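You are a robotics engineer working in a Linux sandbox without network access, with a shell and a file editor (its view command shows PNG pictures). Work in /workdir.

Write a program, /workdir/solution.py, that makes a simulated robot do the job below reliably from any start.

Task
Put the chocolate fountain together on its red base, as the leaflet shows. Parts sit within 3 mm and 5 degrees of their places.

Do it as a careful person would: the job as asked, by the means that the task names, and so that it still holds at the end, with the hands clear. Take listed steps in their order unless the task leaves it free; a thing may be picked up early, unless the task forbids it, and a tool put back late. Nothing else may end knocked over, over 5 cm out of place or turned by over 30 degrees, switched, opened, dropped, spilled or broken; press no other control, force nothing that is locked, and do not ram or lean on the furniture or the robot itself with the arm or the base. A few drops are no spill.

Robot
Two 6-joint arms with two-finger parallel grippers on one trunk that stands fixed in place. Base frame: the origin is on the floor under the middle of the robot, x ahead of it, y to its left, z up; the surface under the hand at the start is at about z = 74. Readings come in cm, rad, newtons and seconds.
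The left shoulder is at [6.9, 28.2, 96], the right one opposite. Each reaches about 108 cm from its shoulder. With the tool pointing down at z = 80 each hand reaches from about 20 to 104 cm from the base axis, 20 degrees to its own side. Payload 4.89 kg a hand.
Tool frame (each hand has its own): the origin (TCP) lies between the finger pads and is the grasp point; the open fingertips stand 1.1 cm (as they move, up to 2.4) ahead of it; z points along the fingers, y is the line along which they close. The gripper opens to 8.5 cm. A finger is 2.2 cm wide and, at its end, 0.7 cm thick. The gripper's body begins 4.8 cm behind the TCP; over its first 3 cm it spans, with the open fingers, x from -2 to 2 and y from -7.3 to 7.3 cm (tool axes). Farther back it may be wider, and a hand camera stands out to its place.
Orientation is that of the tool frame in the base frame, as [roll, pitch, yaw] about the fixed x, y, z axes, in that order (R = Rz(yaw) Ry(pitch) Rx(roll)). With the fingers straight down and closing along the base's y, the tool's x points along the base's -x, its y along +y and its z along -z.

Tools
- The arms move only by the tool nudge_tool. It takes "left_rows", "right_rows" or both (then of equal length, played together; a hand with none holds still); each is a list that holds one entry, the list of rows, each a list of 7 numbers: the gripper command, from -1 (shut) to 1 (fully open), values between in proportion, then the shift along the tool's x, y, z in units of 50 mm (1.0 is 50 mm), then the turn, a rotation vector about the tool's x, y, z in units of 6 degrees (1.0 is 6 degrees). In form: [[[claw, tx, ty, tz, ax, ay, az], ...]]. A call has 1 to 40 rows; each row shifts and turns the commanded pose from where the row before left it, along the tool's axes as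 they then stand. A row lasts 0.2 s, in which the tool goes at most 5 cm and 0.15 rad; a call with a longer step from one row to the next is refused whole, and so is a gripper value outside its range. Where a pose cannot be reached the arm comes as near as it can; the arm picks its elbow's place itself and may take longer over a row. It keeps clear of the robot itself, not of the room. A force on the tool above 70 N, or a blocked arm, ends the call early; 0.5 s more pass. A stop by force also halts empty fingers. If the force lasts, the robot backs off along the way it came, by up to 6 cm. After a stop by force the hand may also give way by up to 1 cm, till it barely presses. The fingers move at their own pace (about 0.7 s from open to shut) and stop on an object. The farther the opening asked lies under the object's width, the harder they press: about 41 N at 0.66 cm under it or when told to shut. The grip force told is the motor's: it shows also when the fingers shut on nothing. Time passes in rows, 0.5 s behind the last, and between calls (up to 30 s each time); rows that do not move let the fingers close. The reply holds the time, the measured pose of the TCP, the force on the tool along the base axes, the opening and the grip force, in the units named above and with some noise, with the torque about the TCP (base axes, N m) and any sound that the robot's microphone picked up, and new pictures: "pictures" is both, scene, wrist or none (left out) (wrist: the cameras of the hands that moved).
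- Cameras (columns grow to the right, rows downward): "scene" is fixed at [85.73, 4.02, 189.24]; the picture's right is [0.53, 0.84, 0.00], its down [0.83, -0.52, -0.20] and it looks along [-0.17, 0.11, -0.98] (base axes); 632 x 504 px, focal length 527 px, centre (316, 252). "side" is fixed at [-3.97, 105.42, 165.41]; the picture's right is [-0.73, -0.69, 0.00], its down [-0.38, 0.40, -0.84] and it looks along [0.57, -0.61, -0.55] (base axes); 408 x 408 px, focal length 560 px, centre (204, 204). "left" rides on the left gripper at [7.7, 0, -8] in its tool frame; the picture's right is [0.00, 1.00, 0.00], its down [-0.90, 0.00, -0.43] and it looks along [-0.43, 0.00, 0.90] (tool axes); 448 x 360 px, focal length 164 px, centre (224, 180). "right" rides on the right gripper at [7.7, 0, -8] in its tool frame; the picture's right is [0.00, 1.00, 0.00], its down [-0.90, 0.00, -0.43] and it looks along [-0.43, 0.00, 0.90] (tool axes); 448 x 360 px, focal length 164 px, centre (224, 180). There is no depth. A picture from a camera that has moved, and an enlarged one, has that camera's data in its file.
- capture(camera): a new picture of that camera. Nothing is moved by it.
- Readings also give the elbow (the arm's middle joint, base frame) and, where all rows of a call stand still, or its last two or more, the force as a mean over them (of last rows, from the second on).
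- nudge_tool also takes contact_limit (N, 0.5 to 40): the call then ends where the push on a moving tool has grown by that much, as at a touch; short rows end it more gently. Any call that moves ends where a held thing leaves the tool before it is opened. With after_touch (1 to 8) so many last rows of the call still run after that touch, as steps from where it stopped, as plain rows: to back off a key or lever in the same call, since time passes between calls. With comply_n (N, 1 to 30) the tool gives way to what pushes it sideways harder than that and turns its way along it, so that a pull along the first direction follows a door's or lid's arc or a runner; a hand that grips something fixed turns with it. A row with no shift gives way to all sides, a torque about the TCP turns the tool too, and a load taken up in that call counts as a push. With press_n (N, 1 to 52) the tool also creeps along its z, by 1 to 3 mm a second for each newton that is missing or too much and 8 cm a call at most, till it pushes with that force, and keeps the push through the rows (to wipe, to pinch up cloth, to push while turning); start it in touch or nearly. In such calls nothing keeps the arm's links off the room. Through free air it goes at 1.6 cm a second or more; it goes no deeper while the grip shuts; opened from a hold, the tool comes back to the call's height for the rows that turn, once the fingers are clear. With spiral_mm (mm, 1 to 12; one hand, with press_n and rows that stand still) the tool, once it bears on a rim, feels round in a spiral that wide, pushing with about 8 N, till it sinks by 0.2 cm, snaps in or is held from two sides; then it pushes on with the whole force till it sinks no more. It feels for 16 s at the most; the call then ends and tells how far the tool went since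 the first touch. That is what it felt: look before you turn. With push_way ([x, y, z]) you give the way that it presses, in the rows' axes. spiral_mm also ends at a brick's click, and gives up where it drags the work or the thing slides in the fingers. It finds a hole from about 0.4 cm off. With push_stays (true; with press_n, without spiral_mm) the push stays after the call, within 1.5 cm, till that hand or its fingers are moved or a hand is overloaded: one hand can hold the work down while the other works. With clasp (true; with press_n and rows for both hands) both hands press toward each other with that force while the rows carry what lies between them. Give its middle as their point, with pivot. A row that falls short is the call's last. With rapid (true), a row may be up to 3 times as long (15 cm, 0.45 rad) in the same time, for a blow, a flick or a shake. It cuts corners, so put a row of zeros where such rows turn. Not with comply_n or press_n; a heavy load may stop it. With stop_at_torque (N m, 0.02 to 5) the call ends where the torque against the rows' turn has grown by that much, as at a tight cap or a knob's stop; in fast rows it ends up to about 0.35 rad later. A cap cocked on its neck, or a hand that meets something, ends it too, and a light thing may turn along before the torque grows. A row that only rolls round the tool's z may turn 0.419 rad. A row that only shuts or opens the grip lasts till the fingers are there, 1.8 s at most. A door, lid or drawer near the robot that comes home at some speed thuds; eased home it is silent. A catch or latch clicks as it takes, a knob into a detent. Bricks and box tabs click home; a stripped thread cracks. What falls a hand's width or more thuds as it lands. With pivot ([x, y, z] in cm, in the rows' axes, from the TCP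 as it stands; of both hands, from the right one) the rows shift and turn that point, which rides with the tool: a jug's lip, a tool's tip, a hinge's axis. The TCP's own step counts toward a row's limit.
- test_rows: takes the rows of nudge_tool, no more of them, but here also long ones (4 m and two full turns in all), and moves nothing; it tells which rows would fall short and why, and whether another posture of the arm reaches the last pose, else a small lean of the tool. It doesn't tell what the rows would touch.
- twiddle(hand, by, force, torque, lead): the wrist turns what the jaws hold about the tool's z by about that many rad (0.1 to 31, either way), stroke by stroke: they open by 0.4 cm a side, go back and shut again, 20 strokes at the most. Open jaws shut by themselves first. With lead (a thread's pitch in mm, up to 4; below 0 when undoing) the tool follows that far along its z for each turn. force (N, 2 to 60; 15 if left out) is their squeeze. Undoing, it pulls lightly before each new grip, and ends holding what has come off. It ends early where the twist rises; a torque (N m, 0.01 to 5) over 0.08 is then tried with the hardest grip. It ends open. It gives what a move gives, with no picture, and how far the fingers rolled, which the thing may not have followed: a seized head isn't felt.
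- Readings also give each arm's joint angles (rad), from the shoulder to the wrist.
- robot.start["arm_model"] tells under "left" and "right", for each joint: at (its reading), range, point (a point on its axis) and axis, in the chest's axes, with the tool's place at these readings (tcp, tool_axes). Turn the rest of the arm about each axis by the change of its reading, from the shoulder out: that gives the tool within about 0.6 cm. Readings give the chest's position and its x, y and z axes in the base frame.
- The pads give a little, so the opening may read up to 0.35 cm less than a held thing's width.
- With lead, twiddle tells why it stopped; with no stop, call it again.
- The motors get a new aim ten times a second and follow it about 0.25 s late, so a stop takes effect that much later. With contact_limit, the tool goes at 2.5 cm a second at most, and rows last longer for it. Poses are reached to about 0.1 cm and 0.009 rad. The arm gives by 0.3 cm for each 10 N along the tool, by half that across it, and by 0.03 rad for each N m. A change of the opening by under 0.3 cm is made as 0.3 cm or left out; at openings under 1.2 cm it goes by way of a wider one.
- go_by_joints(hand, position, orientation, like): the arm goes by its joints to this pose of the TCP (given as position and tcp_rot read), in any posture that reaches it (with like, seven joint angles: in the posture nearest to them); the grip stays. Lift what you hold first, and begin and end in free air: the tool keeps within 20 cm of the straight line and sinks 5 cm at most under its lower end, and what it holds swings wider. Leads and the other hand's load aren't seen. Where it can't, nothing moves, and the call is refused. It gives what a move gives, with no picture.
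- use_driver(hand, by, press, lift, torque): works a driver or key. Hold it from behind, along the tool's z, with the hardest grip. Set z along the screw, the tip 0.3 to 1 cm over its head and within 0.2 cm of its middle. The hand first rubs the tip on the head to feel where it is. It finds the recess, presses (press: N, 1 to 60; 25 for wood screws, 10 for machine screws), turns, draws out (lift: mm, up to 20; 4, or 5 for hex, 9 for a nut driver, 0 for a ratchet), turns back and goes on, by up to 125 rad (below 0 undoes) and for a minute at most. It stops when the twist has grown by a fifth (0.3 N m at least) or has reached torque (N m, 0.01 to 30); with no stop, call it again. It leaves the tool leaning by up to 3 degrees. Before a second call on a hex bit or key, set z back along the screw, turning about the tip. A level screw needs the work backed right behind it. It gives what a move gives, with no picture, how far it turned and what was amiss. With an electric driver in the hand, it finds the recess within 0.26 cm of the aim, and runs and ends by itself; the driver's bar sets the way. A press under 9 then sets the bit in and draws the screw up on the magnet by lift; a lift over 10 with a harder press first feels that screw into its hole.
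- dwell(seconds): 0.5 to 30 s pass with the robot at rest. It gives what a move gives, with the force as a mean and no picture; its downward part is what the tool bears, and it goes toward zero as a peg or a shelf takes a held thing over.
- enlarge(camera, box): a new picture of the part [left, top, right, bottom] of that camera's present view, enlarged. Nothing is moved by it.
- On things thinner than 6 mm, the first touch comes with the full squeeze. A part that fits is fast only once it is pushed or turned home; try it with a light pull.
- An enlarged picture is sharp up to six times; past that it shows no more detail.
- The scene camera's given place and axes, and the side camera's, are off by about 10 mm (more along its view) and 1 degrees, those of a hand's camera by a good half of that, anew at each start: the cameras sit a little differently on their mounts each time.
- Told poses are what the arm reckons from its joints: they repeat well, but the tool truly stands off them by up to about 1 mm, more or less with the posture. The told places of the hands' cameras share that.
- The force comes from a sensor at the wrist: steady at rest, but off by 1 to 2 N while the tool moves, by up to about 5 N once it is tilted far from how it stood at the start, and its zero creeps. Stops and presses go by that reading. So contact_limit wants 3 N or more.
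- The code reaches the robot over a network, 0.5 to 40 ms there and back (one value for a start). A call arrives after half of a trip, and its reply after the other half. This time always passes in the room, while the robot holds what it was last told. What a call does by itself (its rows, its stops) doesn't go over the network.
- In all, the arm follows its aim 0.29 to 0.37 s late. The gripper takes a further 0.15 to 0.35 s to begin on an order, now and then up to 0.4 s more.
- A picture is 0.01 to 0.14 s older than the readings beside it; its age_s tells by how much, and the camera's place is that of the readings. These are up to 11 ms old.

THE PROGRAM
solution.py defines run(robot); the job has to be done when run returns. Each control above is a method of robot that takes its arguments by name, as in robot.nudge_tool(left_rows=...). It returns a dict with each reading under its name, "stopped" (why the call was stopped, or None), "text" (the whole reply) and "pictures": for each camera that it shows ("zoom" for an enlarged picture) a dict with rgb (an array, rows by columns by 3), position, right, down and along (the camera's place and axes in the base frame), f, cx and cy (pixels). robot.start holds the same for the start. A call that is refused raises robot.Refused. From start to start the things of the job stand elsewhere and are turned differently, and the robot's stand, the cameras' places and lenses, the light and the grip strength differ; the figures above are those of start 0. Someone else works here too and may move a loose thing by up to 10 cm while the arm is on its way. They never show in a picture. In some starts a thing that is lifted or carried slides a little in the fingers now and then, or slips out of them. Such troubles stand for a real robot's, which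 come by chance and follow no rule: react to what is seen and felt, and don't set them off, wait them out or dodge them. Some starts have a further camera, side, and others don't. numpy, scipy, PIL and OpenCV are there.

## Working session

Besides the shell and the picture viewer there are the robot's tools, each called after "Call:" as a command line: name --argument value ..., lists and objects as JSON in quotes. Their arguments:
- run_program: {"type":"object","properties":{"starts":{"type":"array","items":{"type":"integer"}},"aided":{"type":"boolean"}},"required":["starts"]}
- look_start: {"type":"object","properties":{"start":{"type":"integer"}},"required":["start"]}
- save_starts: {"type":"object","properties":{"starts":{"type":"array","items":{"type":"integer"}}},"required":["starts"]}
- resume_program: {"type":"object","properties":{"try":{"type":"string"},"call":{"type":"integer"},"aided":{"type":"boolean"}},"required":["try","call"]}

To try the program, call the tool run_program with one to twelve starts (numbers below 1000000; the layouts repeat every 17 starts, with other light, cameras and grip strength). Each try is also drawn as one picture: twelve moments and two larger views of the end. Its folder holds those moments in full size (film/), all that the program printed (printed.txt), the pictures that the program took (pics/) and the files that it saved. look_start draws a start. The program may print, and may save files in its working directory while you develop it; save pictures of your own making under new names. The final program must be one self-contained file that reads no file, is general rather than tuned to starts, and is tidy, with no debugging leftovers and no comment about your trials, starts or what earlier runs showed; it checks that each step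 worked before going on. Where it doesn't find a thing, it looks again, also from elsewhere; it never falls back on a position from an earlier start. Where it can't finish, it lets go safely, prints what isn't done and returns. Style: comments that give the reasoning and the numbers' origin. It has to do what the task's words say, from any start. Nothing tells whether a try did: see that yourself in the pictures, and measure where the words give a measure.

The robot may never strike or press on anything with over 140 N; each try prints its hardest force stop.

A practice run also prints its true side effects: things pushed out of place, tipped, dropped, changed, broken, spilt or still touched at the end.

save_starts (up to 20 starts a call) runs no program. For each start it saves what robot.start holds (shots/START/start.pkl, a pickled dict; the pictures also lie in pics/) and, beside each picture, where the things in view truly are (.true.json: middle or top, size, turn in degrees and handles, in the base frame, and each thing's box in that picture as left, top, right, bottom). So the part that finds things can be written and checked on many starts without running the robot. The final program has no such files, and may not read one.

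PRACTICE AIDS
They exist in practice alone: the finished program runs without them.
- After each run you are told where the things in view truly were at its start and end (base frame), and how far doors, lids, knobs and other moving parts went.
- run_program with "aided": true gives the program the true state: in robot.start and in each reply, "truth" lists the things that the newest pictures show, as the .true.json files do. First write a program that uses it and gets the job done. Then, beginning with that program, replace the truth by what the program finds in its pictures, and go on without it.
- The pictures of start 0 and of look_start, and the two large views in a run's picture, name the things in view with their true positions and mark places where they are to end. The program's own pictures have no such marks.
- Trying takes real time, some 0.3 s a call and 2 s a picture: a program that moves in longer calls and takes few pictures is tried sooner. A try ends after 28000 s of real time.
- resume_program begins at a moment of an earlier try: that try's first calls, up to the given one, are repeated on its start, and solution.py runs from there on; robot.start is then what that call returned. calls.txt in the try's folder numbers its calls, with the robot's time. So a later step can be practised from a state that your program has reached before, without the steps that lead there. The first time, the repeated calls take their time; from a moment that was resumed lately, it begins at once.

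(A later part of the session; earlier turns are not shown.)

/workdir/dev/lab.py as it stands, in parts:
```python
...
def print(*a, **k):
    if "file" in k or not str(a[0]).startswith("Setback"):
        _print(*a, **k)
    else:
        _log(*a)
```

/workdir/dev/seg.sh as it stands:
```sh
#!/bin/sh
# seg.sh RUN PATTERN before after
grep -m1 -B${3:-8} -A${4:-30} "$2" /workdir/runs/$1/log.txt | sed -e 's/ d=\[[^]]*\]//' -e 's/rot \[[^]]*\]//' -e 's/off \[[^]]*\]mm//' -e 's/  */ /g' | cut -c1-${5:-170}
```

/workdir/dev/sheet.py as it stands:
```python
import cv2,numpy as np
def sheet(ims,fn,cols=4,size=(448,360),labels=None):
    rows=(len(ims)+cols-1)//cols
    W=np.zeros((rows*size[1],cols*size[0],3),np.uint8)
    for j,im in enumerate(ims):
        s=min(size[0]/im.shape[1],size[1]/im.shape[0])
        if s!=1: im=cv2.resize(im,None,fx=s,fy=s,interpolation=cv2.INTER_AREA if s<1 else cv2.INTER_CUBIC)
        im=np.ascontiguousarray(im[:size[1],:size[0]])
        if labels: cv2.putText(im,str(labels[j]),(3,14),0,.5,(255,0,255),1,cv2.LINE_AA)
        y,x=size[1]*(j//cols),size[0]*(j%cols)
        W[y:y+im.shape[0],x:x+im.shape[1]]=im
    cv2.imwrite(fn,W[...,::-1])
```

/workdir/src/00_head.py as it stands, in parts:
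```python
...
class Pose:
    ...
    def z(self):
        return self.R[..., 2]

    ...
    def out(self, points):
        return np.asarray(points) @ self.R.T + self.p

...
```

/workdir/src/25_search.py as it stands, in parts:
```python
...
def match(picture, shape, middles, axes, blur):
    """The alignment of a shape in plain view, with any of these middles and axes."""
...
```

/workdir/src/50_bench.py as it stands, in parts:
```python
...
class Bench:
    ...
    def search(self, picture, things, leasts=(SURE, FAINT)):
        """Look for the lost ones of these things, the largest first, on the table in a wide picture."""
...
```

```bash
cd /workdir && cat > dev/story.py <<'E'
import sys,re,glob
for run in sys.argv[1:]:
  for f in sorted(glob.glob(f'/workdir/runs/{run}*/log.txt')):
    print('==',f.split('/')[-2]);out=''
    for l in open(f):
        l=re.sub(r'\s+',' ',l.strip());c=re.match(r'\[.*?c(\d+)\] (.*)',l)
        if not c: continue
        c,l=c.groups()
        if l.startswith('LAB drop'): out+=f'\n DROP c{c} '+' '.join(l.split('[')[0].split()[2:])
        elif l.startswith('PEEK'):
            m=re.match(r'PEEK (\S+) (\S+).*?(\d+)\)$',l);out+=(f' {m[1]}:' if m[2]=='held' else '>')+m[3] if m else '>?'
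        elif l.startswith('plan:'):
            m=re.match(r'plan: (\w)\w+ (\S+) (\S+) (.*) cpu',l);z=re.search(r'([-\d.]+) ?\]\)\)',m[4]);out+=f' [{m[1]}{m[2]}/{float(m[3]):.1f}'+(f' via {float(z[1]):.1f}' if z else '')+']'
        elif l.startswith('Setback') and 'lab' not in l: out+=f' !c{c} '+l[9:].replace('the ','').replace('hand ','')[:32]+'!'
        elif l.startswith('LOOK_FOR'): out+=' LOOK'
        elif l.startswith('CRASH'): out+=' CRASH'
        elif l.startswith('STOPPED') and 'contact' not in l and 'touch' not in l: out+=' <'+l[8:50]+'>'
        elif l.startswith('LAB end') or l.startswith('LAB gave'): out+=' => '+l[4:]
    print(out.strip('\n'))
E
python3 dev/story.py 013
```

```text
== 013_start112
 [l50/4.0]
 DROP c86 small tier !c107 no can take small tier to its se! LOOK !c128 no can take small tier to its se! LOOK !c159 no can take small tier to its se! LOOK [l50/4.0] !c193 left does not see small tier! LOOK !c222 no can take small tier to its se! LOOK !c243 no can take small tier to its se! => end small tier False 7 [l50/4.6]
 DROP c259 medium tier [l-143/0.6 via 0.5] !c294 no can take medium tier to its s! !c296 no can take medium tier to its s! !c298 no can take medium tier to its s! [l-159/0.6 via 0.5] <stopped in row 9 (left hand): the force on> p001:57>42>61>130 LOOK [l-143/0.6 via 0.5] !c376 no can take medium tier to its s! !c378 no can take medium tier to its s! => end medium tier False 7 <stopped in row 25 (left hand): the force o> p005:130>129>129>129 [l40/5.4]
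 DROP c402 crown !c423 no can take crown to its seat! LOOK [l40/5.4] !c458 left does not see crown! LOOK [l70/5.4] !c515 left does not see crown! LOOK !c606 crown is not to be seen! LOOK !c691 crown is not to be seen! LOOK !c785 no can take crown to its seat! => end crown False 7
== 013_start113
 [l40/4.0]
 DROP c86 small tier [l80/4.0] <stopped in row 9 (left hand): the force on> p001:35>0>0>0 => end small tier True 2 [l40/5.4]
 DROP c164 crown [l-80/5.4] CRASH
== 013_start114
 [l40/5.4]
 DROP c86 crown [l50/5.4] <stopped in row 9 (left hand): the force on> p001:0>0>0>0 => end crown True 2 [l40/4.6]
 DROP c149 medium tier [l-143/0.6 via 0.7] [l-149/0.7 via 0.7] <stopped in row 10 (left hand): the force o> p005:45>36>45>180 [l-143/0.6 via 0.7] [l-132/0.6 via 0.7] <stopped in row 10 (left hand): the force o> p009:45>34>45>180 [l-143/0.6 via 0.7] [l155/0.5 via 0.7] <stopped in row 10 (left hand): the force o> p013:46>33>44>180 [l-143/0.6 via 0.7] [l-133/0.6 via 0.7] <stopped in row 12 (left hand): the force o> p017:41>30>40>180 [l-143/0.6 via 0.7] [l-130/0.6 via 0.7] <stopped in row 4 (left hand): the held thi> !c366 medium tier slipped out of finge! [l-143/0.6 via 0.7] [l134/0.7 via 0.7] <stopped in row 9 (left hand): the force on> p021:45>33>45>180 => end medium tier False 7 [l40/5.2] <stopped in row 8 (left hand): the held thi> !c441 large tier slipped out of finger! [l40/5.2] <stopped in row 8 (left hand): the held thi> !c472 large tier slipped out of finger! [l40/5.2]
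 DROP c502 large tier [l40/5.2] <stopped in row 10 (left hand): the force o> p025:0>0>0>0 => end large tier True 4
== 013_start115
 [l40/5.4]
 DROP c86 crown [l30/5.4] <stopped in row 9 (left hand): the force on> p001:0>0>0>0 => end crown True 2 [l40/5.2]
 DROP c149 large tier [l-139/0.6 via 0.7] [l137/0.5 via 0.7] p005:45>30>38>173 [l-139/0.6 via 0.8] [l-140/0.6 via 0.7] <stopped in row 11 (left hand): the force o> p009:44>29>34>0 [l40/5.2] <stopped in row 9 (left hand): the force on> p013:0>0>0>0 => end large tier True 4 [l40/4.0]
 DROP c301 small tier [l40/4.0] <stopped in row 9 (left hand): the force on> p017:0>0>0>0 => end small tier True 2
== 013_start116
 [l40/4.6] <stopped in row 7 (left hand): the held thi> !c91 medium tier slipped out of finge! [l40/4.6]
 DROP c125 medium tier [l-143/0.6 via 0.7] [l149/0.5 via 0.7] <stopped in row 11 (left hand): the force o> p001:42>30>40>180 [l-143/0.6 via 0.7] [l132/0.5 via 0.7] <stopped in row 12 (left hand): the force o> p005:44>29>39>180 [l-143/0.6 via 0.7] [l163/0.6 via 0.7] <stopped in row 9 (left hand): the force on> p009:45>34>44>130 [l-80/4.6] <stopped in row 9 (left hand): the force on> p013:34>0>0>0 => end medium tier True 6 [l40/5.2] <stopped in row 6 (left hand): the held thi> !c355 large tier slipped out of finger! [l40/5.2]
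 DROP c389 large tier [l-139/0.6 via 0.7] [l140/0.5 via 0.7] p017:43>28>35>144 [l-139/0.6 via 0.7] [l136/0.5 via 0.5] <stopped in row 10 (left hand): the force o> p021:57>44>54>16 [l40/5.2] <stopped in row 9 (left hand): the force on> p025:0>0>0>0 => end large tier True 5 [l40/4.0]
 DROP c565 small tier [l40/4.0] CRASH
== 013_start117
 [l40/5.2]
 DROP c87 large tier [l-80/5.2] !c117 large tier does not lie as plann! LOOK [l-80/5.2] !c149 large tier does not lie as plann! LOOK [l-139/0.6 via 0.5] [l-155/0.5 via 0.5] <stopped in row 11 (left hand): the force o> p001:57>47>57>15 [l40/5.2] <stopped in row 9 (left hand): the force on> p005:0>0>0>0 => end large tier True 5 [l40/4.0]
 DROP c270 small tier [l40/4.0] CRASH
```

```bash
cd /workdir && grep -h RELEASE runs/013_start114/log.txt | sed 's/  */ /g' | cut -c1-200 | sed -n 2,5p; python3 - <<'E'
import sys;sys.path.insert(0,'dev')
from sheet import *
import cv2
fs=['013_start114/p005','013_start114/p006','013_start114/p007','013_start114/p008','013_start112/p001','013_start112/p002','013_start112/p003','013_start112/p004']
sheet([cv2.imread(f'runs/{f}.jpg')[...,::-1] for f in fs],'pics/a.png',4,(380,303),labels=[f[-8:] for f in fs])
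E
```

```text
[ 312.4 c190] RELEASE pinch in thing [ 5.43 -1.3 -0.6 ] height over middle 0.9 tool z [ 0. -1. -0.09] y [-0.69 -0.07 0.72] axis [ 0. -0.72 0.7 ]
[ 388.7 c232] RELEASE pinch in thing [ 2.49 5.1 -0.8 ] height over middle 0.7 tool z [-0.5 -0.86 -0.08] y [-0.67 0.33 0.67] axis [-0.36 -0.62 0.7 ]
[ 462.5 c274] RELEASE pinch in thing [-5.34 2.14 -0.78] height over middle 0.5 tool z [-0.41 -0.9 -0.11] y [-0.71 0.24 0.66] axis [-0.37 -0.62 0.7 ]
[ 542.0 c322] RELEASE pinch in thing [ 5.09 3.14 -1.18] height over middle 0.7 tool z [-0.55 -0.83 -0.09] y [-0.57 0.3 0.76] axis [-0.35 -0.62 0.7 ]
```

View /workdir/pics/a.png

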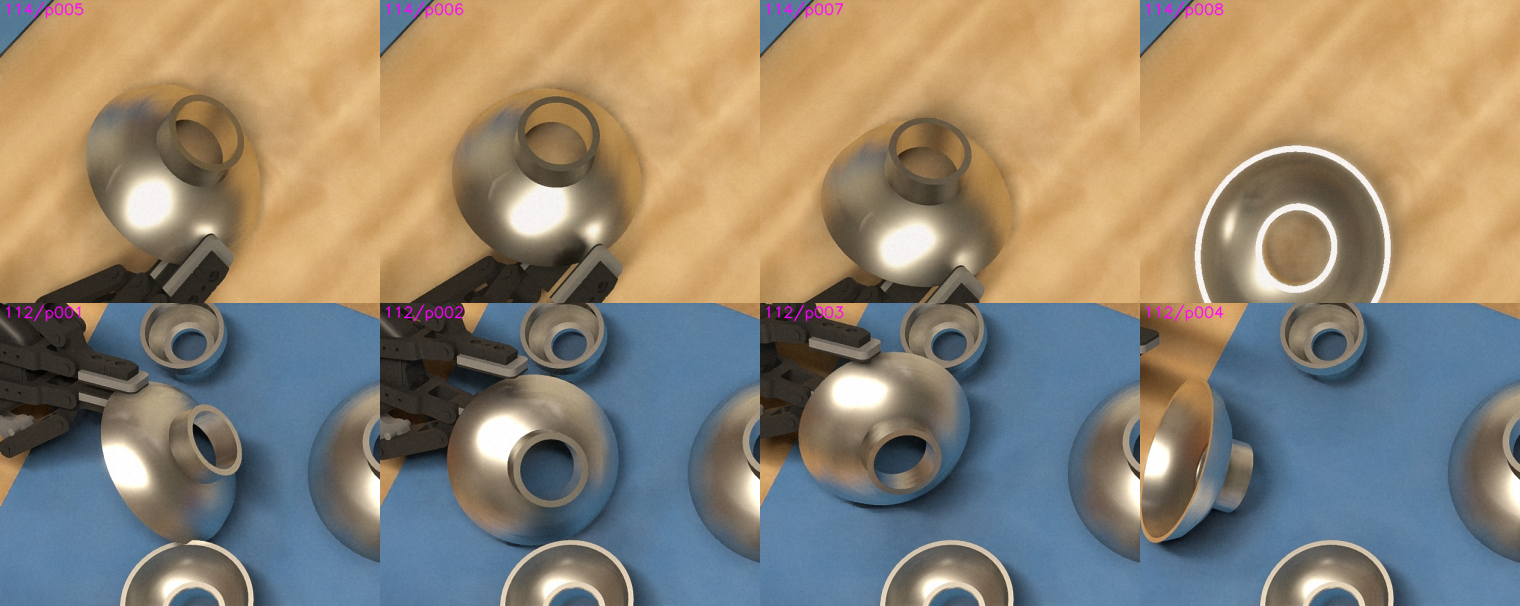

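```bash
cd /workdir && grep -E "(small tier|crown) s=0.[5-9]" runs/013_start112/log.txt | sed -e 's/ d=\[[^]]*\]//' -e 's/  */ /g' | cut -c1-150 | awk -F'c' '{print}' | sed -n '4,40p'; dev/seg.sh 013_start112 "no hand can take the medium" 6 0
```

```text
[ 112.6 c80] m047 left small tier s=0.93 n=322 sp=0.25 mid=[48.7 28.63 76.4 ] ax=[-15.2 0.14 98.84] ERR [0. 0.13 0. ] tilt 9
[ 121.5 c85] m048 left small tier s=0.94 n=239 sp=0.25 mid=[48.65 28.77 81.42] ax=[-15.24 0.29 98.83] ERR [-0.05 0.17 -0.08] tilt 9
[ 140.7 c99] m055 scene crown s=0.88 n=266 sp=0.25 mid=[74.52 45.05 76.77] ax=[ -0.17 -0.03 100. ] ERR [0.02 0.05 0.07] tilt 0
[ 140.7 c102] m057 scene small tier s=0.89 n=307 sp=0.5 mid=[57.91 36.88 76.73] ax=[ 0.11 0.02 -100. ] ERR [ 0.01 0.08 -0.07] tilt 180
[ 140.7 c103] m058 scene small tier s=0.56 n=237 sp=0.5 mid=[57.48 36.25 78.51] ax=[-36.34 -57.78 73.08] ERR [-0.42 -0.55 1.71] tilt 180
[ 140.7 c104] m059 scene small tier s=0.64 n=301 sp=0.5 mid=[57.79 36.69 77.28] ax=[ 5.77 8.53 -99.47] ERR [-0.11 -0.11 0.48] tilt 180
[ 140.7 c105] m060 scene small tier s=0.71 n=306 sp=0.5 mid=[58.55 37.9 77.35] ax=[ 38.63 61.28 -68.93] ERR [0.65 1.1 0.55] tilt 180
[ 140.7 c106] m061 scene small tier s=0.54 n=313 sp=0.5 mid=[57.59 36.33 78.07] ax=[ -0.17 -13.01 -99.15] ERR [-0.31 -0.47 1.27] tilt 180
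[ 140.7 c114] m067 scene small tier s=0.89 n=305 sp=0.25 mid=[57.89 36.85 76.78] ax=[ -0.02 -0.25 -100. ] ERR [-0.01 0.05 -0.02] tilt 180
[ 140.7 c116] m069 scene crown s=0.90 n=266 sp=0.25 mid=[74.52 45.05 76.78] ax=[ -0.12 -0.07 100. ] ERR [0.02 0.05 0.08] tilt 0
[ 171.0 c122] m071 right small tier s=0.88 n=465 sp=0.5 mid=[57.88 36.78 76.8 ] ax=[ 0.22 0.3 -100. ] ERR [-0.02 -0.02 0. ] tilt 180
[ 171.0 c124] m073 right small tier s=0.64 n=215 sp=0.5 mid=[57.86 36.76 75. ] ax=[-1.04 -1.11 99.99] ERR [-0.04 -0.04 -1.8 ] tilt 180
[ 184.4 c136] m081 scene small tier s=0.88 n=304 sp=0.25 mid=[57.89 36.86 76.77] ax=[ 0.12 -0.16 -100. ] ERR [-0.01 0.06 -0.03] tilt 180
[ 184.4 c138] m083 scene crown s=0.88 n=266 sp=0.25 mid=[74.52 45.05 76.77] ax=[ -0.14 -0.06 100. ] ERR [0.02 0.05 0.07] tilt 0
[ 198.8 c146] m088 left small tier s=0.51 n=173 sp=0.5 mid=[74.76 14.6 84.67] ax=[67.86 0.53 73.45] ERR [ 16.86 -22.2 7.87] tilt 180
[ 217.6 c153] m091 right small tier s=0.91 n=371 sp=0.5 mid=[57.96 36.85 76.83] ax=[ 0.43 0.19 -100. ] ERR [0.06 0.05 0.03] tilt 180
[ 230.2 c167] m101 scene small tier s=0.89 n=306 sp=0.25 mid=[57.9 36.86 76.75] ax=[ 0.04 -0.22 -100. ] ERR [-0. 0.06 -0.05] tilt 180
[ 230.2 c169] m103 scene crown s=0.88 n=266 sp=0.25 mid=[74.52 45.05 76.77] ax=[ -0.15 -0.04 100. ] ERR [0.02 0.05 0.07] tilt 0
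[ 243.6 c181] m111 right small tier s=0.60 n=165 sp=0.5 mid=[75.6 16.73 83.74] ax=[67.89 1.67 73.41] ERR [ 17.7 -20.07 6.94] tilt 180
[ 243.6 c185] m115 right small tier s=0.64 n=177 sp=0.5 mid=[78.87 12.04 85.1 ] ax=[ 0.7 74.27 66.96] ERR [ 20.97 -24.76 8.3 ] tilt 180
[ 277.2 c204] m127 scene crown s=0.88 n=266 sp=0.25 mid=[74.52 45.06 76.77] ax=[ -0.17 -0.05 100. ] ERR [0.02 0.06 0.07] tilt 0
[ 277.2 c207] m129 scene small tier s=0.89 n=307 sp=0.5 mid=[57.91 36.88 76.71] ax=[ 0.08 -0.16 -100. ] ERR [ 0.01 0.08 -0.09] tilt 180
[ 277.2 c208] m130 scene small tier s=0.50 n=241 sp=0.5 mid=[57.79 36.73 77.27] ax=[-24.73 -37.71 89.25] ERR [-0.11 -0.07 0.47] tilt 180
[ 277.2 c209] m131 scene small tier s=0.89 n=304 sp=0.5 mid=[57.88 36.84 76.8 ] ax=[ -0.11 -0.4 -100. ] ERR [-0.02 0.04 0. ] tilt 180
[ 277.2 c210] m132 scene small tier s=0.71 n=304 sp=0.5 mid=[58.54 37.89 77.39] ax=[ 38.56 61.51 -68.78] ERR [0.64 1.09 0.59] tilt 180
[ 277.2 c211] m133 scene small tier s=0.50 n=313 sp=0.5 mid=[57.59 36.35 78.07] ax=[ -6.68 -12.36 -99.01] ERR [-0.31 -0.45 1.27] tilt 180
[ 297.6 c216] m135 left small tier s=0.84 n=406 sp=0.5 mid=[57.86 36.9 76.8 ] ax=[ 0.06 0.1 -100. ] ERR [-0.04 0.1 -0. ] tilt 180
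[ 297.6 c219] m138 left small tier s=0.52 n=447 sp=0.5 mid=[57.39 36.49 77.38] ax=[ -2.64 1.55 -99.95] ERR [-0.51 -0.31 0.58] tilt 180
[ 310.9 c230] m145 scene small tier s=0.89 n=307 sp=0.25 mid=[57.9 36.87 76.74] ax=[ 0.09 -0.18 -100. ] ERR [ 0. 0.07 -0.06] tilt 180
[ 310.9 c232] m147 scene crown s=0.89 n=266 sp=0.25 mid=[74.52 45.06 76.77] ax=[ -0.19 -0.06 100. ] ERR [0.02 0.06 0.07] tilt 0
[ 325.7 c237] m149 right small tier s=0.90 n=378 sp=0.5 mid=[57.97 36.9 76.82] ax=[ 0.36 0.25 -100. ] ERR [0.07 0.1 0.02] tilt 180
[ 343.6 c247] m156 left small tier s=0.87 n=320 sp=0.6 mid=[57.88 36.96 76.8 ] ax=[ -0. -0.32 -100. ] ERR [-0.02 0.16 0. ] tilt 180
[ 343.6 c248] m157 scene crown s=0.91 n=266 sp=0.6 mid=[74.5 45.04 76.81] ax=[ -0.14 -0.01 100. ] ERR [0. 0.04 0.11] tilt 0
[ 376.7 c270] m165 scene small tier s=0.84 n=308 sp=0.25 mid=[57.88 36.76 76.75] ax=[ 0.04 -0. -100. ] ERR [ 0.08 0.16 -0.05] tilt 180
[ 376.7 c272] m167 scene crown s=0.89 n=266 sp=0.25 mid=[74.52 45.06 76.76] ax=[ -0.13 -0.07 100. ] ERR [0.02 0.06 0.06] tilt 0
[ 399.4 c283] m176 left small tier s=0.86 n=294 sp=0.6 mid=[57.84 36.81 76.79] ax=[ -0.26 -0.51 -100. ] ERR [ 0.04 0.21 -0.01] tilt 180
[ 399.4 c284] m177 left crown s=0.95 n=434 sp=0.6 mid=[74.51 45.16 76.72] ax=[ -0.12 0.1 100. ] ERR [0.01 0.16 0.02] tilt 0
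[ 409.3 c290] left 3 rows at [62.85 45.1 83.3 ] F [0.8 0. 0.3] open 2.60 
[ 411.6 c291] left 8 rows {'contact_limit': 8.0} at [62.09 44.92 80.74] F [0.9 0.3 0.9] open 2.60 
[ 412.9 c292] left 1 rows at [62.09 44.92 80.73] F [1. 0. 1.1] open 0.64 
[ 415.2 c293] left 8 rows at [62.13 44.92 85.7 ] F [ 0.9 0.2 -0.3] open 0.64 miss [ 123.61 -344.71 105.29]
[ 415.2 c294] m180 left medium tier s=0.88 n=284 sp=0.25 mid=[56.35 44.51 82.51] ax=[ 3.27 -27.08 -96.21] ERR [-0.05 0.21 -0.09] tilt 164
[ 415.2 c294] PLAN medium tier 
[ 415.2 c294] MISHAP in plan no hand can take the medium tier to its seat
```

View /workdir/runs/013_start112/film.png

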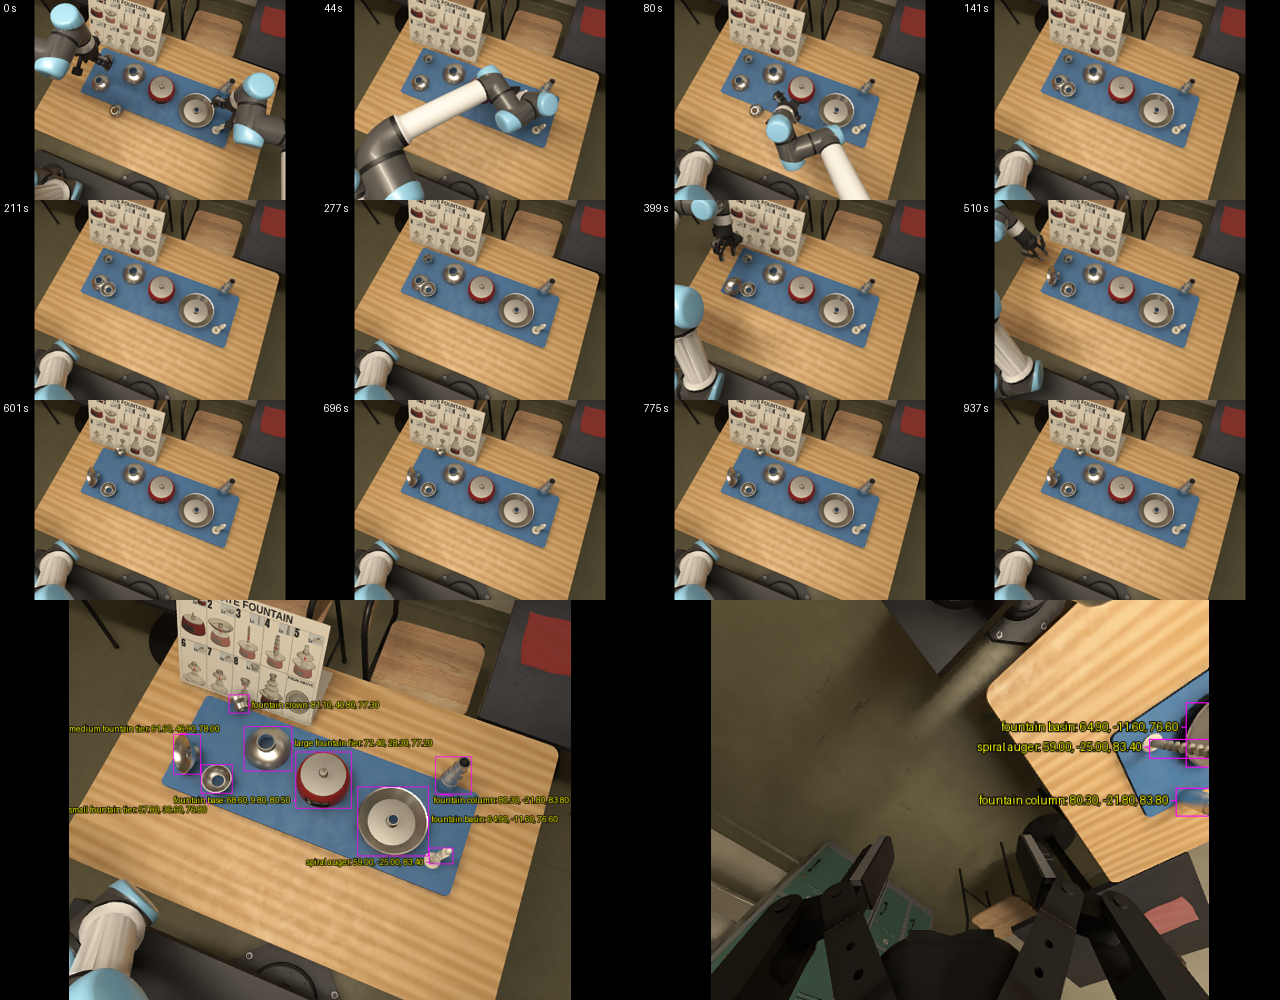

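```bash
cd /workdir; ls; wc -l src/* dev/*; cat build.sh; ls runs | tail -30
```

```text
build.sh
dev
pics
runs
shots
solution.py
src
start0
    97 src/00_head.py
   248 src/10_shapes.py
   202 src/20_picture.py
   188 src/25_search.py
   121 src/30_arm.py
   102 src/40_hand.py
   157 src/50_bench.py
   239 src/60_plan.py
   224 src/65_survey.py
   269 src/70_job.py
     1 dev/cal0.pkl
     4 dev/cal1.pkl
    17 dev/collect.py
   173 dev/debug.py
    44 dev/dims.py
    22 dev/dims2.py
    10 dev/ed.py
    34 dev/ex1.py
    35 dev/ex2.py
    35 dev/fake.py
    32 dev/h3.py
    33 dev/hough.py
    32 dev/hough2.py
    41 dev/kin.py
    96 dev/lab.py
    85 dev/lab2.py
    20 dev/lib.py
    73 dev/meas.py
    22 dev/meas2.py
    46 dev/mov.py
     9 dev/ms.py
    15 dev/replay.py
    38 dev/resume.py
     9 dev/s1.txt
     8 dev/s2.txt
     3 dev/seg.sh
    12 dev/sheet.py
     3 dev/show.sh
    16 dev/slips.py
    19 dev/story.py
     3 dev/survey0.pkl
     3 dev/survey1.pkl
     3 dev/survey10.pkl
     2 dev/survey11.pkl
     4 dev/survey12.pkl
     3 dev/survey13.pkl
     3 dev/survey14.pkl
     3 dev/survey15.pkl
     2 dev/survey16.pkl
     3 dev/survey2.pkl
     3 dev/survey3.pkl
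     2 dev/survey4.pkl
     2 dev/survey5.pkl
     3 dev/survey6.pkl
     2 dev/survey7.pkl
     2 dev/survey8.pkl
     3 dev/survey9.pkl
    17 dev/survey_out.txt
     8 dev/t1.py
    21 dev/t16.py
    17 dev/t2.py
    16 dev/t3.py
    21 dev/t_aug.py
    20 dev/t_col.py
    17 dev/t_col2.py
    21 dev/t_hand.py
    14 dev/t_leaf.py
    20 dev/t_mask.py
    31 dev/t_plan.py
    22 dev/t_rest.py
    22 dev/t_search.py
    10 dev/t_sup.py
    24 dev/t_survey.py
     5 dev/t_u2.py
    29 dev/t_upset.py
    15 dev/t_view.py
    15 dev/u1.txt
    18 dev/under.py
  3263 total
#!/bin/sh
cd /workdir
python3 - "$@" <<'P'
import glob,sys
parts=[open(f).read().strip('\n') for f in sorted(glob.glob('src/[0-9]*.py'))+sys.argv[1:]]
open('solution.py','w').write('\n\n\n'.join(parts)+'\n')
P
python3 -m py_compile solution.py && rm -rf __pycache__ && wc -l solution.py
010_start47
010_start49
010_start50
010_start66
011_start51
011_start52
011_start55
011_start57
011_start58
011_start60
011_start61
011_start64
012_start100
012_start101
012_start102
012_start103
012_start104
012_start105
012_start106
012_start107
012_start108
012_start109
012_start110
012_start111
013_start112
013_start113
013_start114
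013_start115
013_start116
013_start117
```

```bash
cd /workdir; cat src/00_head.py src/10_shapes.py
```

```text
"""Put the chocolate fountain together: basin, auger, column, three tiers, crown.

Every part is a turned body, so one kind of model serves all of them: its outline, fitted to the
edges in enlarged pictures.  The fixed camera finds the parts, a hand's camera measures each one
before it is gripped, again in the fingers, and once more on its seat.  Lengths are in cm.
"""
import copy
from collections import Counter, namedtuple
from functools import partial
from itertools import product

import cv2
import numpy as np
from scipy.optimize import least_squares
from scipy.spatial import KDTree
from scipy.spatial.transform import Rotation

UP = np.array([0.0, 0.0, 1.0])
TABLE = 74.0            # given with the task
BOARD = TABLE + 1.0     # the blue board is 1 cm thick
BOARD_HALF = np.array([15.0, 42.0])                 # half its depth and length
TABLE_FROM, TABLE_TO = (-42.0, -60.0), (38.0, 60.0)  # the table's corners, from the board's middle


def unit(v):
    return v / (np.linalg.norm(v, axis=-1, keepdims=True) + 1e-12)


def dot(a, b):
    return (a * b).sum(-1)


def turn(vector):
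    return Rotation.from_rotvec(vector).as_matrix()


def turn_vector(matrix):
    return Rotation.from_matrix(matrix).as_rotvec()


def angle(a, b):
    return float(np.arctan2(np.linalg.norm(np.cross(a, b)), a @ b))


def swing(a, b):
    """The smallest rotation that takes direction a to direction b."""
    axis = np.cross(a, b)
    if np.linalg.norm(axis) < 1e-9:
        axis = np.cross(a, [0.3, 0.5, 0.8])
    return turn(unit(axis) * angle(a, b))


def heading(azimuth):
    return np.stack([np.cos(azimuth), np.sin(azimuth), np.zeros_like(azimuth)], -1)


class Pose:
    """A position p with axes R (as columns), or a stack of them."""

    def __init__(self, p, R=None):
        self.p = np.array(p, float)
        self.R = np.eye(3) if R is None else np.array(R, float)

    def __matmul__(self, other):
        return Pose(self.p + (self.R @ other.p[..., None])[..., 0], self.R @ other.R)

    def __getitem__(self, index):
        return Pose(self.p[index], self.R[index])

    @property
    def z(self):
        return self.R[..., 2]

    def inverse(self):
        return Pose(-self.R.T @ self.p, self.R.T)

    def out(self, points):
        return np.asarray(points) @ self.R.T + self.p

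    def into(self, points):
        return (np.asarray(points) - self.p) @ self.R

    def shifted(self, by):
        return Pose(self.p + by, self.R)

    def turned(self, rotation, about):
        return Pose(about + rotation @ (self.p - about), rotation @ self.R)

    def toward(self, other, share):
        return Pose(self.p + share * (other.p - self.p),
                    turn(share * turn_vector(other.R @ self.R.T)) @ self.R)

    def gap(self, other):
        """How far (cm) and by what angle the other pose is off."""
        return np.linalg.norm(other.p - self.p), np.linalg.norm(turn_vector(other.R @ self.R.T))


# ---------------------------------------------------------------------------------------------
# The things
# ---------------------------------------------------------------------------------------------

class Turned:
    """A turned body.  outline: its cut as (radius, height), counter-clockwise."""

    has_spin = False

    def __init__(self, outline):
        self.outline = np.array(outline, float)
        self.rough = self       # the shape that a search goes by
        self.views = {}         # edges already worked out for the search
        self.ends = np.roll(self.outline, -1, 0)
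        along = unit(self.ends - self.outline)
        self.normals = np.c_[along[:, 1], -along[:, 0]]
        self.radius, self.height = self.outline.max(0)
        self.middle = np.array([0.0, 0.0, self.height / 2])
        self.reach = np.hypot(self.radius, self.height / 2)
        self._distance = None

    def hull(self, count=12):
        """Points on the outside, enough to frame the body or to find its lowest point."""
        corners = cv2.convexHull(self.rough.outline.astype(np.float32))[:, 0]
        around = heading(np.arange(count) * 2 * np.pi / count)
        return np.vstack([r * around + z * UP for r, z in corners])

    def level(self, lean):
        """How high its middle is when it touches a flat top with its axis at this lean."""
        r, z = (self.rough.outline - [0, self.height / 2]).T
        return (np.multiply.outer(np.sin(lean), r) - np.multiply.outer(np.cos(lean), z)).max(-1)

    def balls(self):
        """Balls that roughly fill the body's hull, as in hand_balls."""
        size = min(self.radius, self.height / 2)
        ring, rise = self.radius - size, self.height - 2 * size
        around = heading(np.linspace(0, 2 * np.pi, int(2 * np.pi * ring / size) + 1, endpoint=False))
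        centres = [share * ring * way + (size + z) * UP for share in (0.0, 0.5, 1.0) for way in around
                   for z in np.linspace(0, rise, int(rise / size) + 1)]
        return np.array([(*centre, size, 0.4 * size) for centre in np.unique(centres, axis=0)])

    def edges(self, eye, step):
        """Points, about step apart, and their tangents, on the edges seen from eye."""
        far, side = np.hypot(eye[0], eye[1]), np.arctan2(eye[1], eye[0])
        points, tangents, outward = [], [], []
        for i, ((r, z), (r1, z1), n) in enumerate(zip(self.outline, self.ends, self.normals)):
            before = self.normals[i - 1]
            if r > 0.05:
                # A corner of the cut shows as a circle if it is sharp (over 21 degrees) or
                # where only one of its two faces looks at the camera.
                count = max(12, int(2 * np.pi * r / step))
                radial = heading(side + (np.arange(count) + 0.5) * 2 * np.pi / count)
                view = np.c_[radial @ eye - r, np.full(count, eye[2] - z)]
                faces = (view @ n > 0).astype(int) + (view @ before > 0)
                radial = radial[(faces == 1) | ((faces == 2) & (n @ before < 0.93))]
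                mean = unit(n + before)
                points.append(r * radial + z * UP)
                tangents.append(np.cross(UP, radial))
                outward.append(mean[0] * radial + mean[1] * UP)
            if n[0] > 0.3 and far > 1e-6:
                # An outer wall shows two lines where the sight grazes it.
                cosine = (r - n[1] * (eye[2] - z) / n[0]) / far
                count = int(np.hypot(r1 - r, z1 - z) / step + 0.5)
                if abs(cosine) < 1 and count:
                    share = (np.arange(count)[:, None] + 0.5) / count
                    for sign in (-1, 1):
                        radial = heading(side + sign * np.arccos(cosine))
                        run = (r1 - r) * radial + (z1 - z) * UP
                        points.append(r * radial + z * UP + share * run)
                        tangents.append(np.tile(unit(run), (count, 1)))
                        outward.append(np.tile(n[0] * radial + n[1] * UP, (count, 1)))
        points, tangents = np.vstack(points), np.vstack(tangents)
        seen = ~self.hides(points + 0.03 * np.vstack(outward), eye)
        return points[seen], tangents[seen]

    def hides(self, points, eye):
        """Which of the points lie behind this body, seen from eye?"""
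        ray = eye - points
        z, dz = points[:, 2:], ray[:, 2:]
        nr, nz = self.normals.T
        nr = np.where(np.abs(nr) < 1e-3, 1e-3, nr)      # a flat face as a very blunt cone
        # Each face is a cone nr * r = e - nz * z, which the ray meets at a quadratic's roots.
        g, dg = nr * self.outline[:, 0] + nz * (self.outline[:, 1] - z), -nz * dz
        a = nr ** 2 * (ray[:, :2] ** 2).sum(1)[:, None] - dg ** 2
        b = nr ** 2 * (ray[:, :2] * points[:, :2]).sum(1)[:, None] - g * dg
        c = nr ** 2 * (points[:, :2] ** 2).sum(1)[:, None] - g ** 2
        root = b * b - a * c
        run = self.ends - self.outline
        hidden = np.zeros(len(points), bool)
        for sign in (-1, 1):
            t = (-b + sign * np.sqrt(np.maximum(root, 0))) / np.where(a == 0, 1e-12, a)
            r = np.hypot(points[:, :1] + t * ray[:, :1], points[:, 1:2] + t * ray[:, 1:2])
            dr, dh = r - self.outline[:, 0], z + t * dz - self.outline[:, 1]
            share = (dr * run[:, 0] + dh * run[:, 1]) / (run ** 2).sum(1)
            hidden |= ((root > 0) & (t > 0) & (t < 1) & (share >= 0) & (share <= 1)
                       & (np.abs(dr * nr + dh * nz) < 0.01)).any(1)
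        return hidden

    def distance(self, points):
        """Distance of points from the body, below zero inside; from a 0.5 mm map of the cut."""
        cell, rim = 0.05, 15.0
        if self._distance is None:
            size = int((self.height + 2 * rim) / cell), int((self.radius + rim) / cell)
            solid = np.zeros(size, np.uint8)
            cv2.fillPoly(solid, [np.round((self.rough.outline + [0, rim]) / cell).astype(np.int32)], 1)
            self._distance = cell * (cv2.distanceTransform(1 - solid, cv2.DIST_L2, 5)
                                     - cv2.distanceTransform(solid, cv2.DIST_L2, 5))
        rows, columns = self._distance.shape
        row = np.clip((points[..., 2] + rim) / cell + 0.5, 0, rows - 1).astype(int)
        column = np.minimum(np.hypot(points[..., 0], points[..., 1]) / cell + 0.5, columns - 1)
        return self._distance[row, column.astype(int)]


class Auger(Turned):
    """Hub, shaft and cap, with a right-handed flight of 8 turns, 1.35 apart and 0.22 thick."""

    has_spin = True

    def __init__(self, on_stand=False):
        self.foot = 0.6 * on_stand
        start = [(0, 0), (2.2, 0), (2.2, 0.5)] if on_stand else [(0, 2.3), (0.5, 2.3), (0.5, 0)]

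        def outline(middle):
            return np.vstack([start, np.add([(0.92, 0), (0.92, 2.2), *middle, (0.7, 13.3), (0.7, 15.1),
                                             (0.61, 15.35), (0.4, 15.6), (0, 15.6)], [0, self.foot])])

        super().__init__(outline([(0.7, 2.4), (0.42, 2.4), (0.42, 13.3)]))
        self.rough = Turned(outline([(1.03, 2.7), (1.03, 13.0)]))
        self.radius = self.rough.radius

    def edges(self, eye, step):
        points, tangents = super().edges(eye, step)
        bare = np.abs(points[:, 2] - self.foot - 7.9) > 5.65        # the flight hides the rest
        around = np.arange(1.0, 16 * np.pi - 1.0, step)
        radial = heading(around)
        rim = 1.05 * radial + (self.foot + 2.7 + 1.35 * around[:, None] / (2 * np.pi)) * UP
        run = unit(1.05 * np.cross(UP, radial) + 1.35 / (2 * np.pi) * UP)
        rim[:, 2] -= 0.22 * (eye[2] > rim[:, 2])        # of its two rims the farther one stands out
        near = radial @ unit(eye * [1, 1, 0]) > -0.1
        return np.vstack([points[bare], rim[near]]), np.vstack([tangents[bare], run[near]])

    def hides(self, points, eye):
        return self.rough.hides(points, eye)


class Leaflet:
    """A card that leans back, toward x, on a flat foot; y runs along its lower edge."""

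    half_width, half_depth, height, lean = 21.0, 9.65, 26.5, np.radians(30)

    def distance(self, points):
        x, y, z = np.moveaxis(points, -1, 0)
        before = z * np.sin(self.lean) - (x + self.half_depth) * np.cos(self.lean)
        return np.maximum.reduce([before, x - self.half_depth, np.abs(y) - self.half_width,
                                  z - self.height])

    def hides(self, points, eye):
        way = points[:, None] + np.arange(0, 45, 1.5)[:, None] * unit(eye - points)[:, None]
        return (self.distance(way) < 0.5).any(1)

    def hull(self):
        face = self.face(np.array([[-1], [1]]), np.array([0, 1]))
        return np.vstack([face, face[::2] * [-1, 1, 1]])

    def face(self, across, up):
        """Points of the printed face: across from -1 to 1, up from 0 to 1."""
        across, up = (np.ravel(share) for share in np.broadcast_arrays(across, up))
        return np.c_[up * self.height * np.tan(self.lean) - self.half_depth,
                     across * self.half_width, up * self.height]


def tier(bore, neck, dome):
    """A dome (its outside, from the rim inward) 0.3 thick, under a neck 1.6 high."""
    foot = dome[-1][1] + 0.35
    under = [(r - 0.15, z - 0.25) for r, z in dome[:0:-1]] + [(dome[0][0] - 0.3, 0)]
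    return Turned([(bore, foot - 0.28), (neck, foot - 0.28)] + under + dome
                  + [(neck, foot), (neck, foot + 1.6), (bore, foot + 1.6)])


OVERTURNED = 1.9        # a part that leans more than this is as a rule righted before it is seated


class Thing:
    """What is known of one thing.

    walls: the (radius, from, to) of the walls that fingers can hold, the best first.
    rests: the leans of its axis at which it can lie on a flat top; they follow from its hull.
    righting: leans at which to let it go if it is overturned, so that it tips the right way.
    """

    def __init__(self, name, shape, walls=(), rests=(0.0,), righting=()):
        self.name, self.shape, self.walls = name, shape, walls
        self.rests, self.righting = rests, righting
        self.pose = None        # None: not found
        self.seated = self.fell = False

    @property
    def middle(self):
        return self.pose.out(self.shape.middle)

    @property
    def overturned(self):
        return angle(self.pose.z, UP) > OVERTURNED


# The outlines were measured, to about 0.3 mm, by fitting circles to pictures from several sides.
def make_things():
    base = Turned([(0, 0), (7.52, 0), (7.58, 1.5), (7.38, 3.5), (6.96, 5.3), (6.6, 6.17),
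                   (6.02, 6.85), (1.18, 6.85), (1.18, 8.58), (0.98, 8.8), (0.39, 8.8),
                   (0.39, 10.8), (0.24, 11.0), (0, 11.0)])
    basin = Turned([(1.23, 0), (6.55, 0), (9.44, 2.48), (9.3, 2.68), (8.93, 2.55), (6.45, 0.3),
                    (1.6, 0.3), (1.6, 3.1), (1.23, 3.1)])
    column = Turned([(1.7, 0), (2.47, 0), (2.46, 6.2), (2.15, 6.2), (2.12, 10.4), (1.85, 10.4),
                     (1.82, 14.3), (1.54, 14.3), (1.5, 17.6), (1.16, 17.6), (1.16, 3.6), (1.7, 3.0)])
    crown = Turned([(1.6, 0), (1.95, 0), (1.95, 1.35), (2.7, 2.5), (2.7, 3.5), (2.39, 3.5),
                    (2.39, 2.5), (1.65, 1.5), (1.17, 1.5), (1.17, 1.1), (1.6, 1.1)])
    large = tier(2.19, 2.6, [(6.8, 0), (6.1, 1.17), (5.55, 1.68), (4.0, 2.55)])
    medium = tier(1.89, 2.3, [(5.4, 0), (4.92, 0.93), (4.42, 1.51), (3.3, 2.15)])
    small = tier(1.59, 2.0, [(4.1, 0), (3.75, 0.83), (3.4, 1.33), (2.8, 1.75)])
    stand = Turned([(0, 0), (2.2, 0), (2.2, 0.5), (0.4, 0.6), (0.4, 2.6), (0, 2.6)])
    things = [
        Thing("base", base), Thing("stand", stand), Thing("leaflet", Leaflet()),
        Thing("basin", basin, [(1.6, 0.9, 3.1)]),
        Thing("auger", Auger(), [(0.7, 13.4, 15.6), (1.05, 9.5, 12.5), (1.05, 6.0, 9.0),
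                                 (1.05, 3.0, 6.0), (0.92, 0.0, 2.2)], (0.0, 1.57)),
        Thing("column", column, [(1.51, 14.3, 17.6), (1.81, 10.4, 14.3), (2.11, 6.2, 10.4),
                                 (2.45, 2.0, 6.2)], (0.0, 1.64, np.pi), (1.64,)),
        Thing("large tier", large, [(2.6, 2.9, 4.5)], (0.0, 2.38, np.pi), (0.6, 0.8, 1.0)),
        Thing("medium tier", medium, [(2.3, 2.5, 4.1)], (0.0, 2.26, np.pi), (0.6, 0.8, 1.0)),
        Thing("small tier", small, [(2.0, 2.1, 3.7)], (0.0, 2.12, np.pi), (0.6, 0.8, 1.0)),
        Thing("crown", crown, [(2.7, 1.5, 3.5)], (0.0, 1.28, np.pi), (1.28, 1.55, 1.8)),
    ]
    return {thing.name: thing for thing in things}


# The leaflet's order.  For each part: what guides it, how high it sits on that, how far above
# its seat it is free of all, how far above its seat the play narrows to about 1 mm, and at
# what height in the part its close bore begins.
Seat = namedtuple("Seat", "guide height free tight mouth")
SEATS = {
    "basin": Seat("base", 7.0, 4.0, 1.7, 0.0),
    "auger": Seat("basin", 1.8, 2.2, 2.1, 0.0),
    "column": Seat("basin", 0.4, 17.0, 2.8, 0.0),
    "large tier": Seat("column", 3.55, 14.1, 4.2, 2.62),
    "medium tier": Seat("column", 8.15, 9.5, 3.9, 2.22),
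    "small tier": Seat("column", 12.45, 5.2, 3.3, 1.82),
    "crown": Seat("column", 16.5, 1.1, 1.1, 0.0),
}
```

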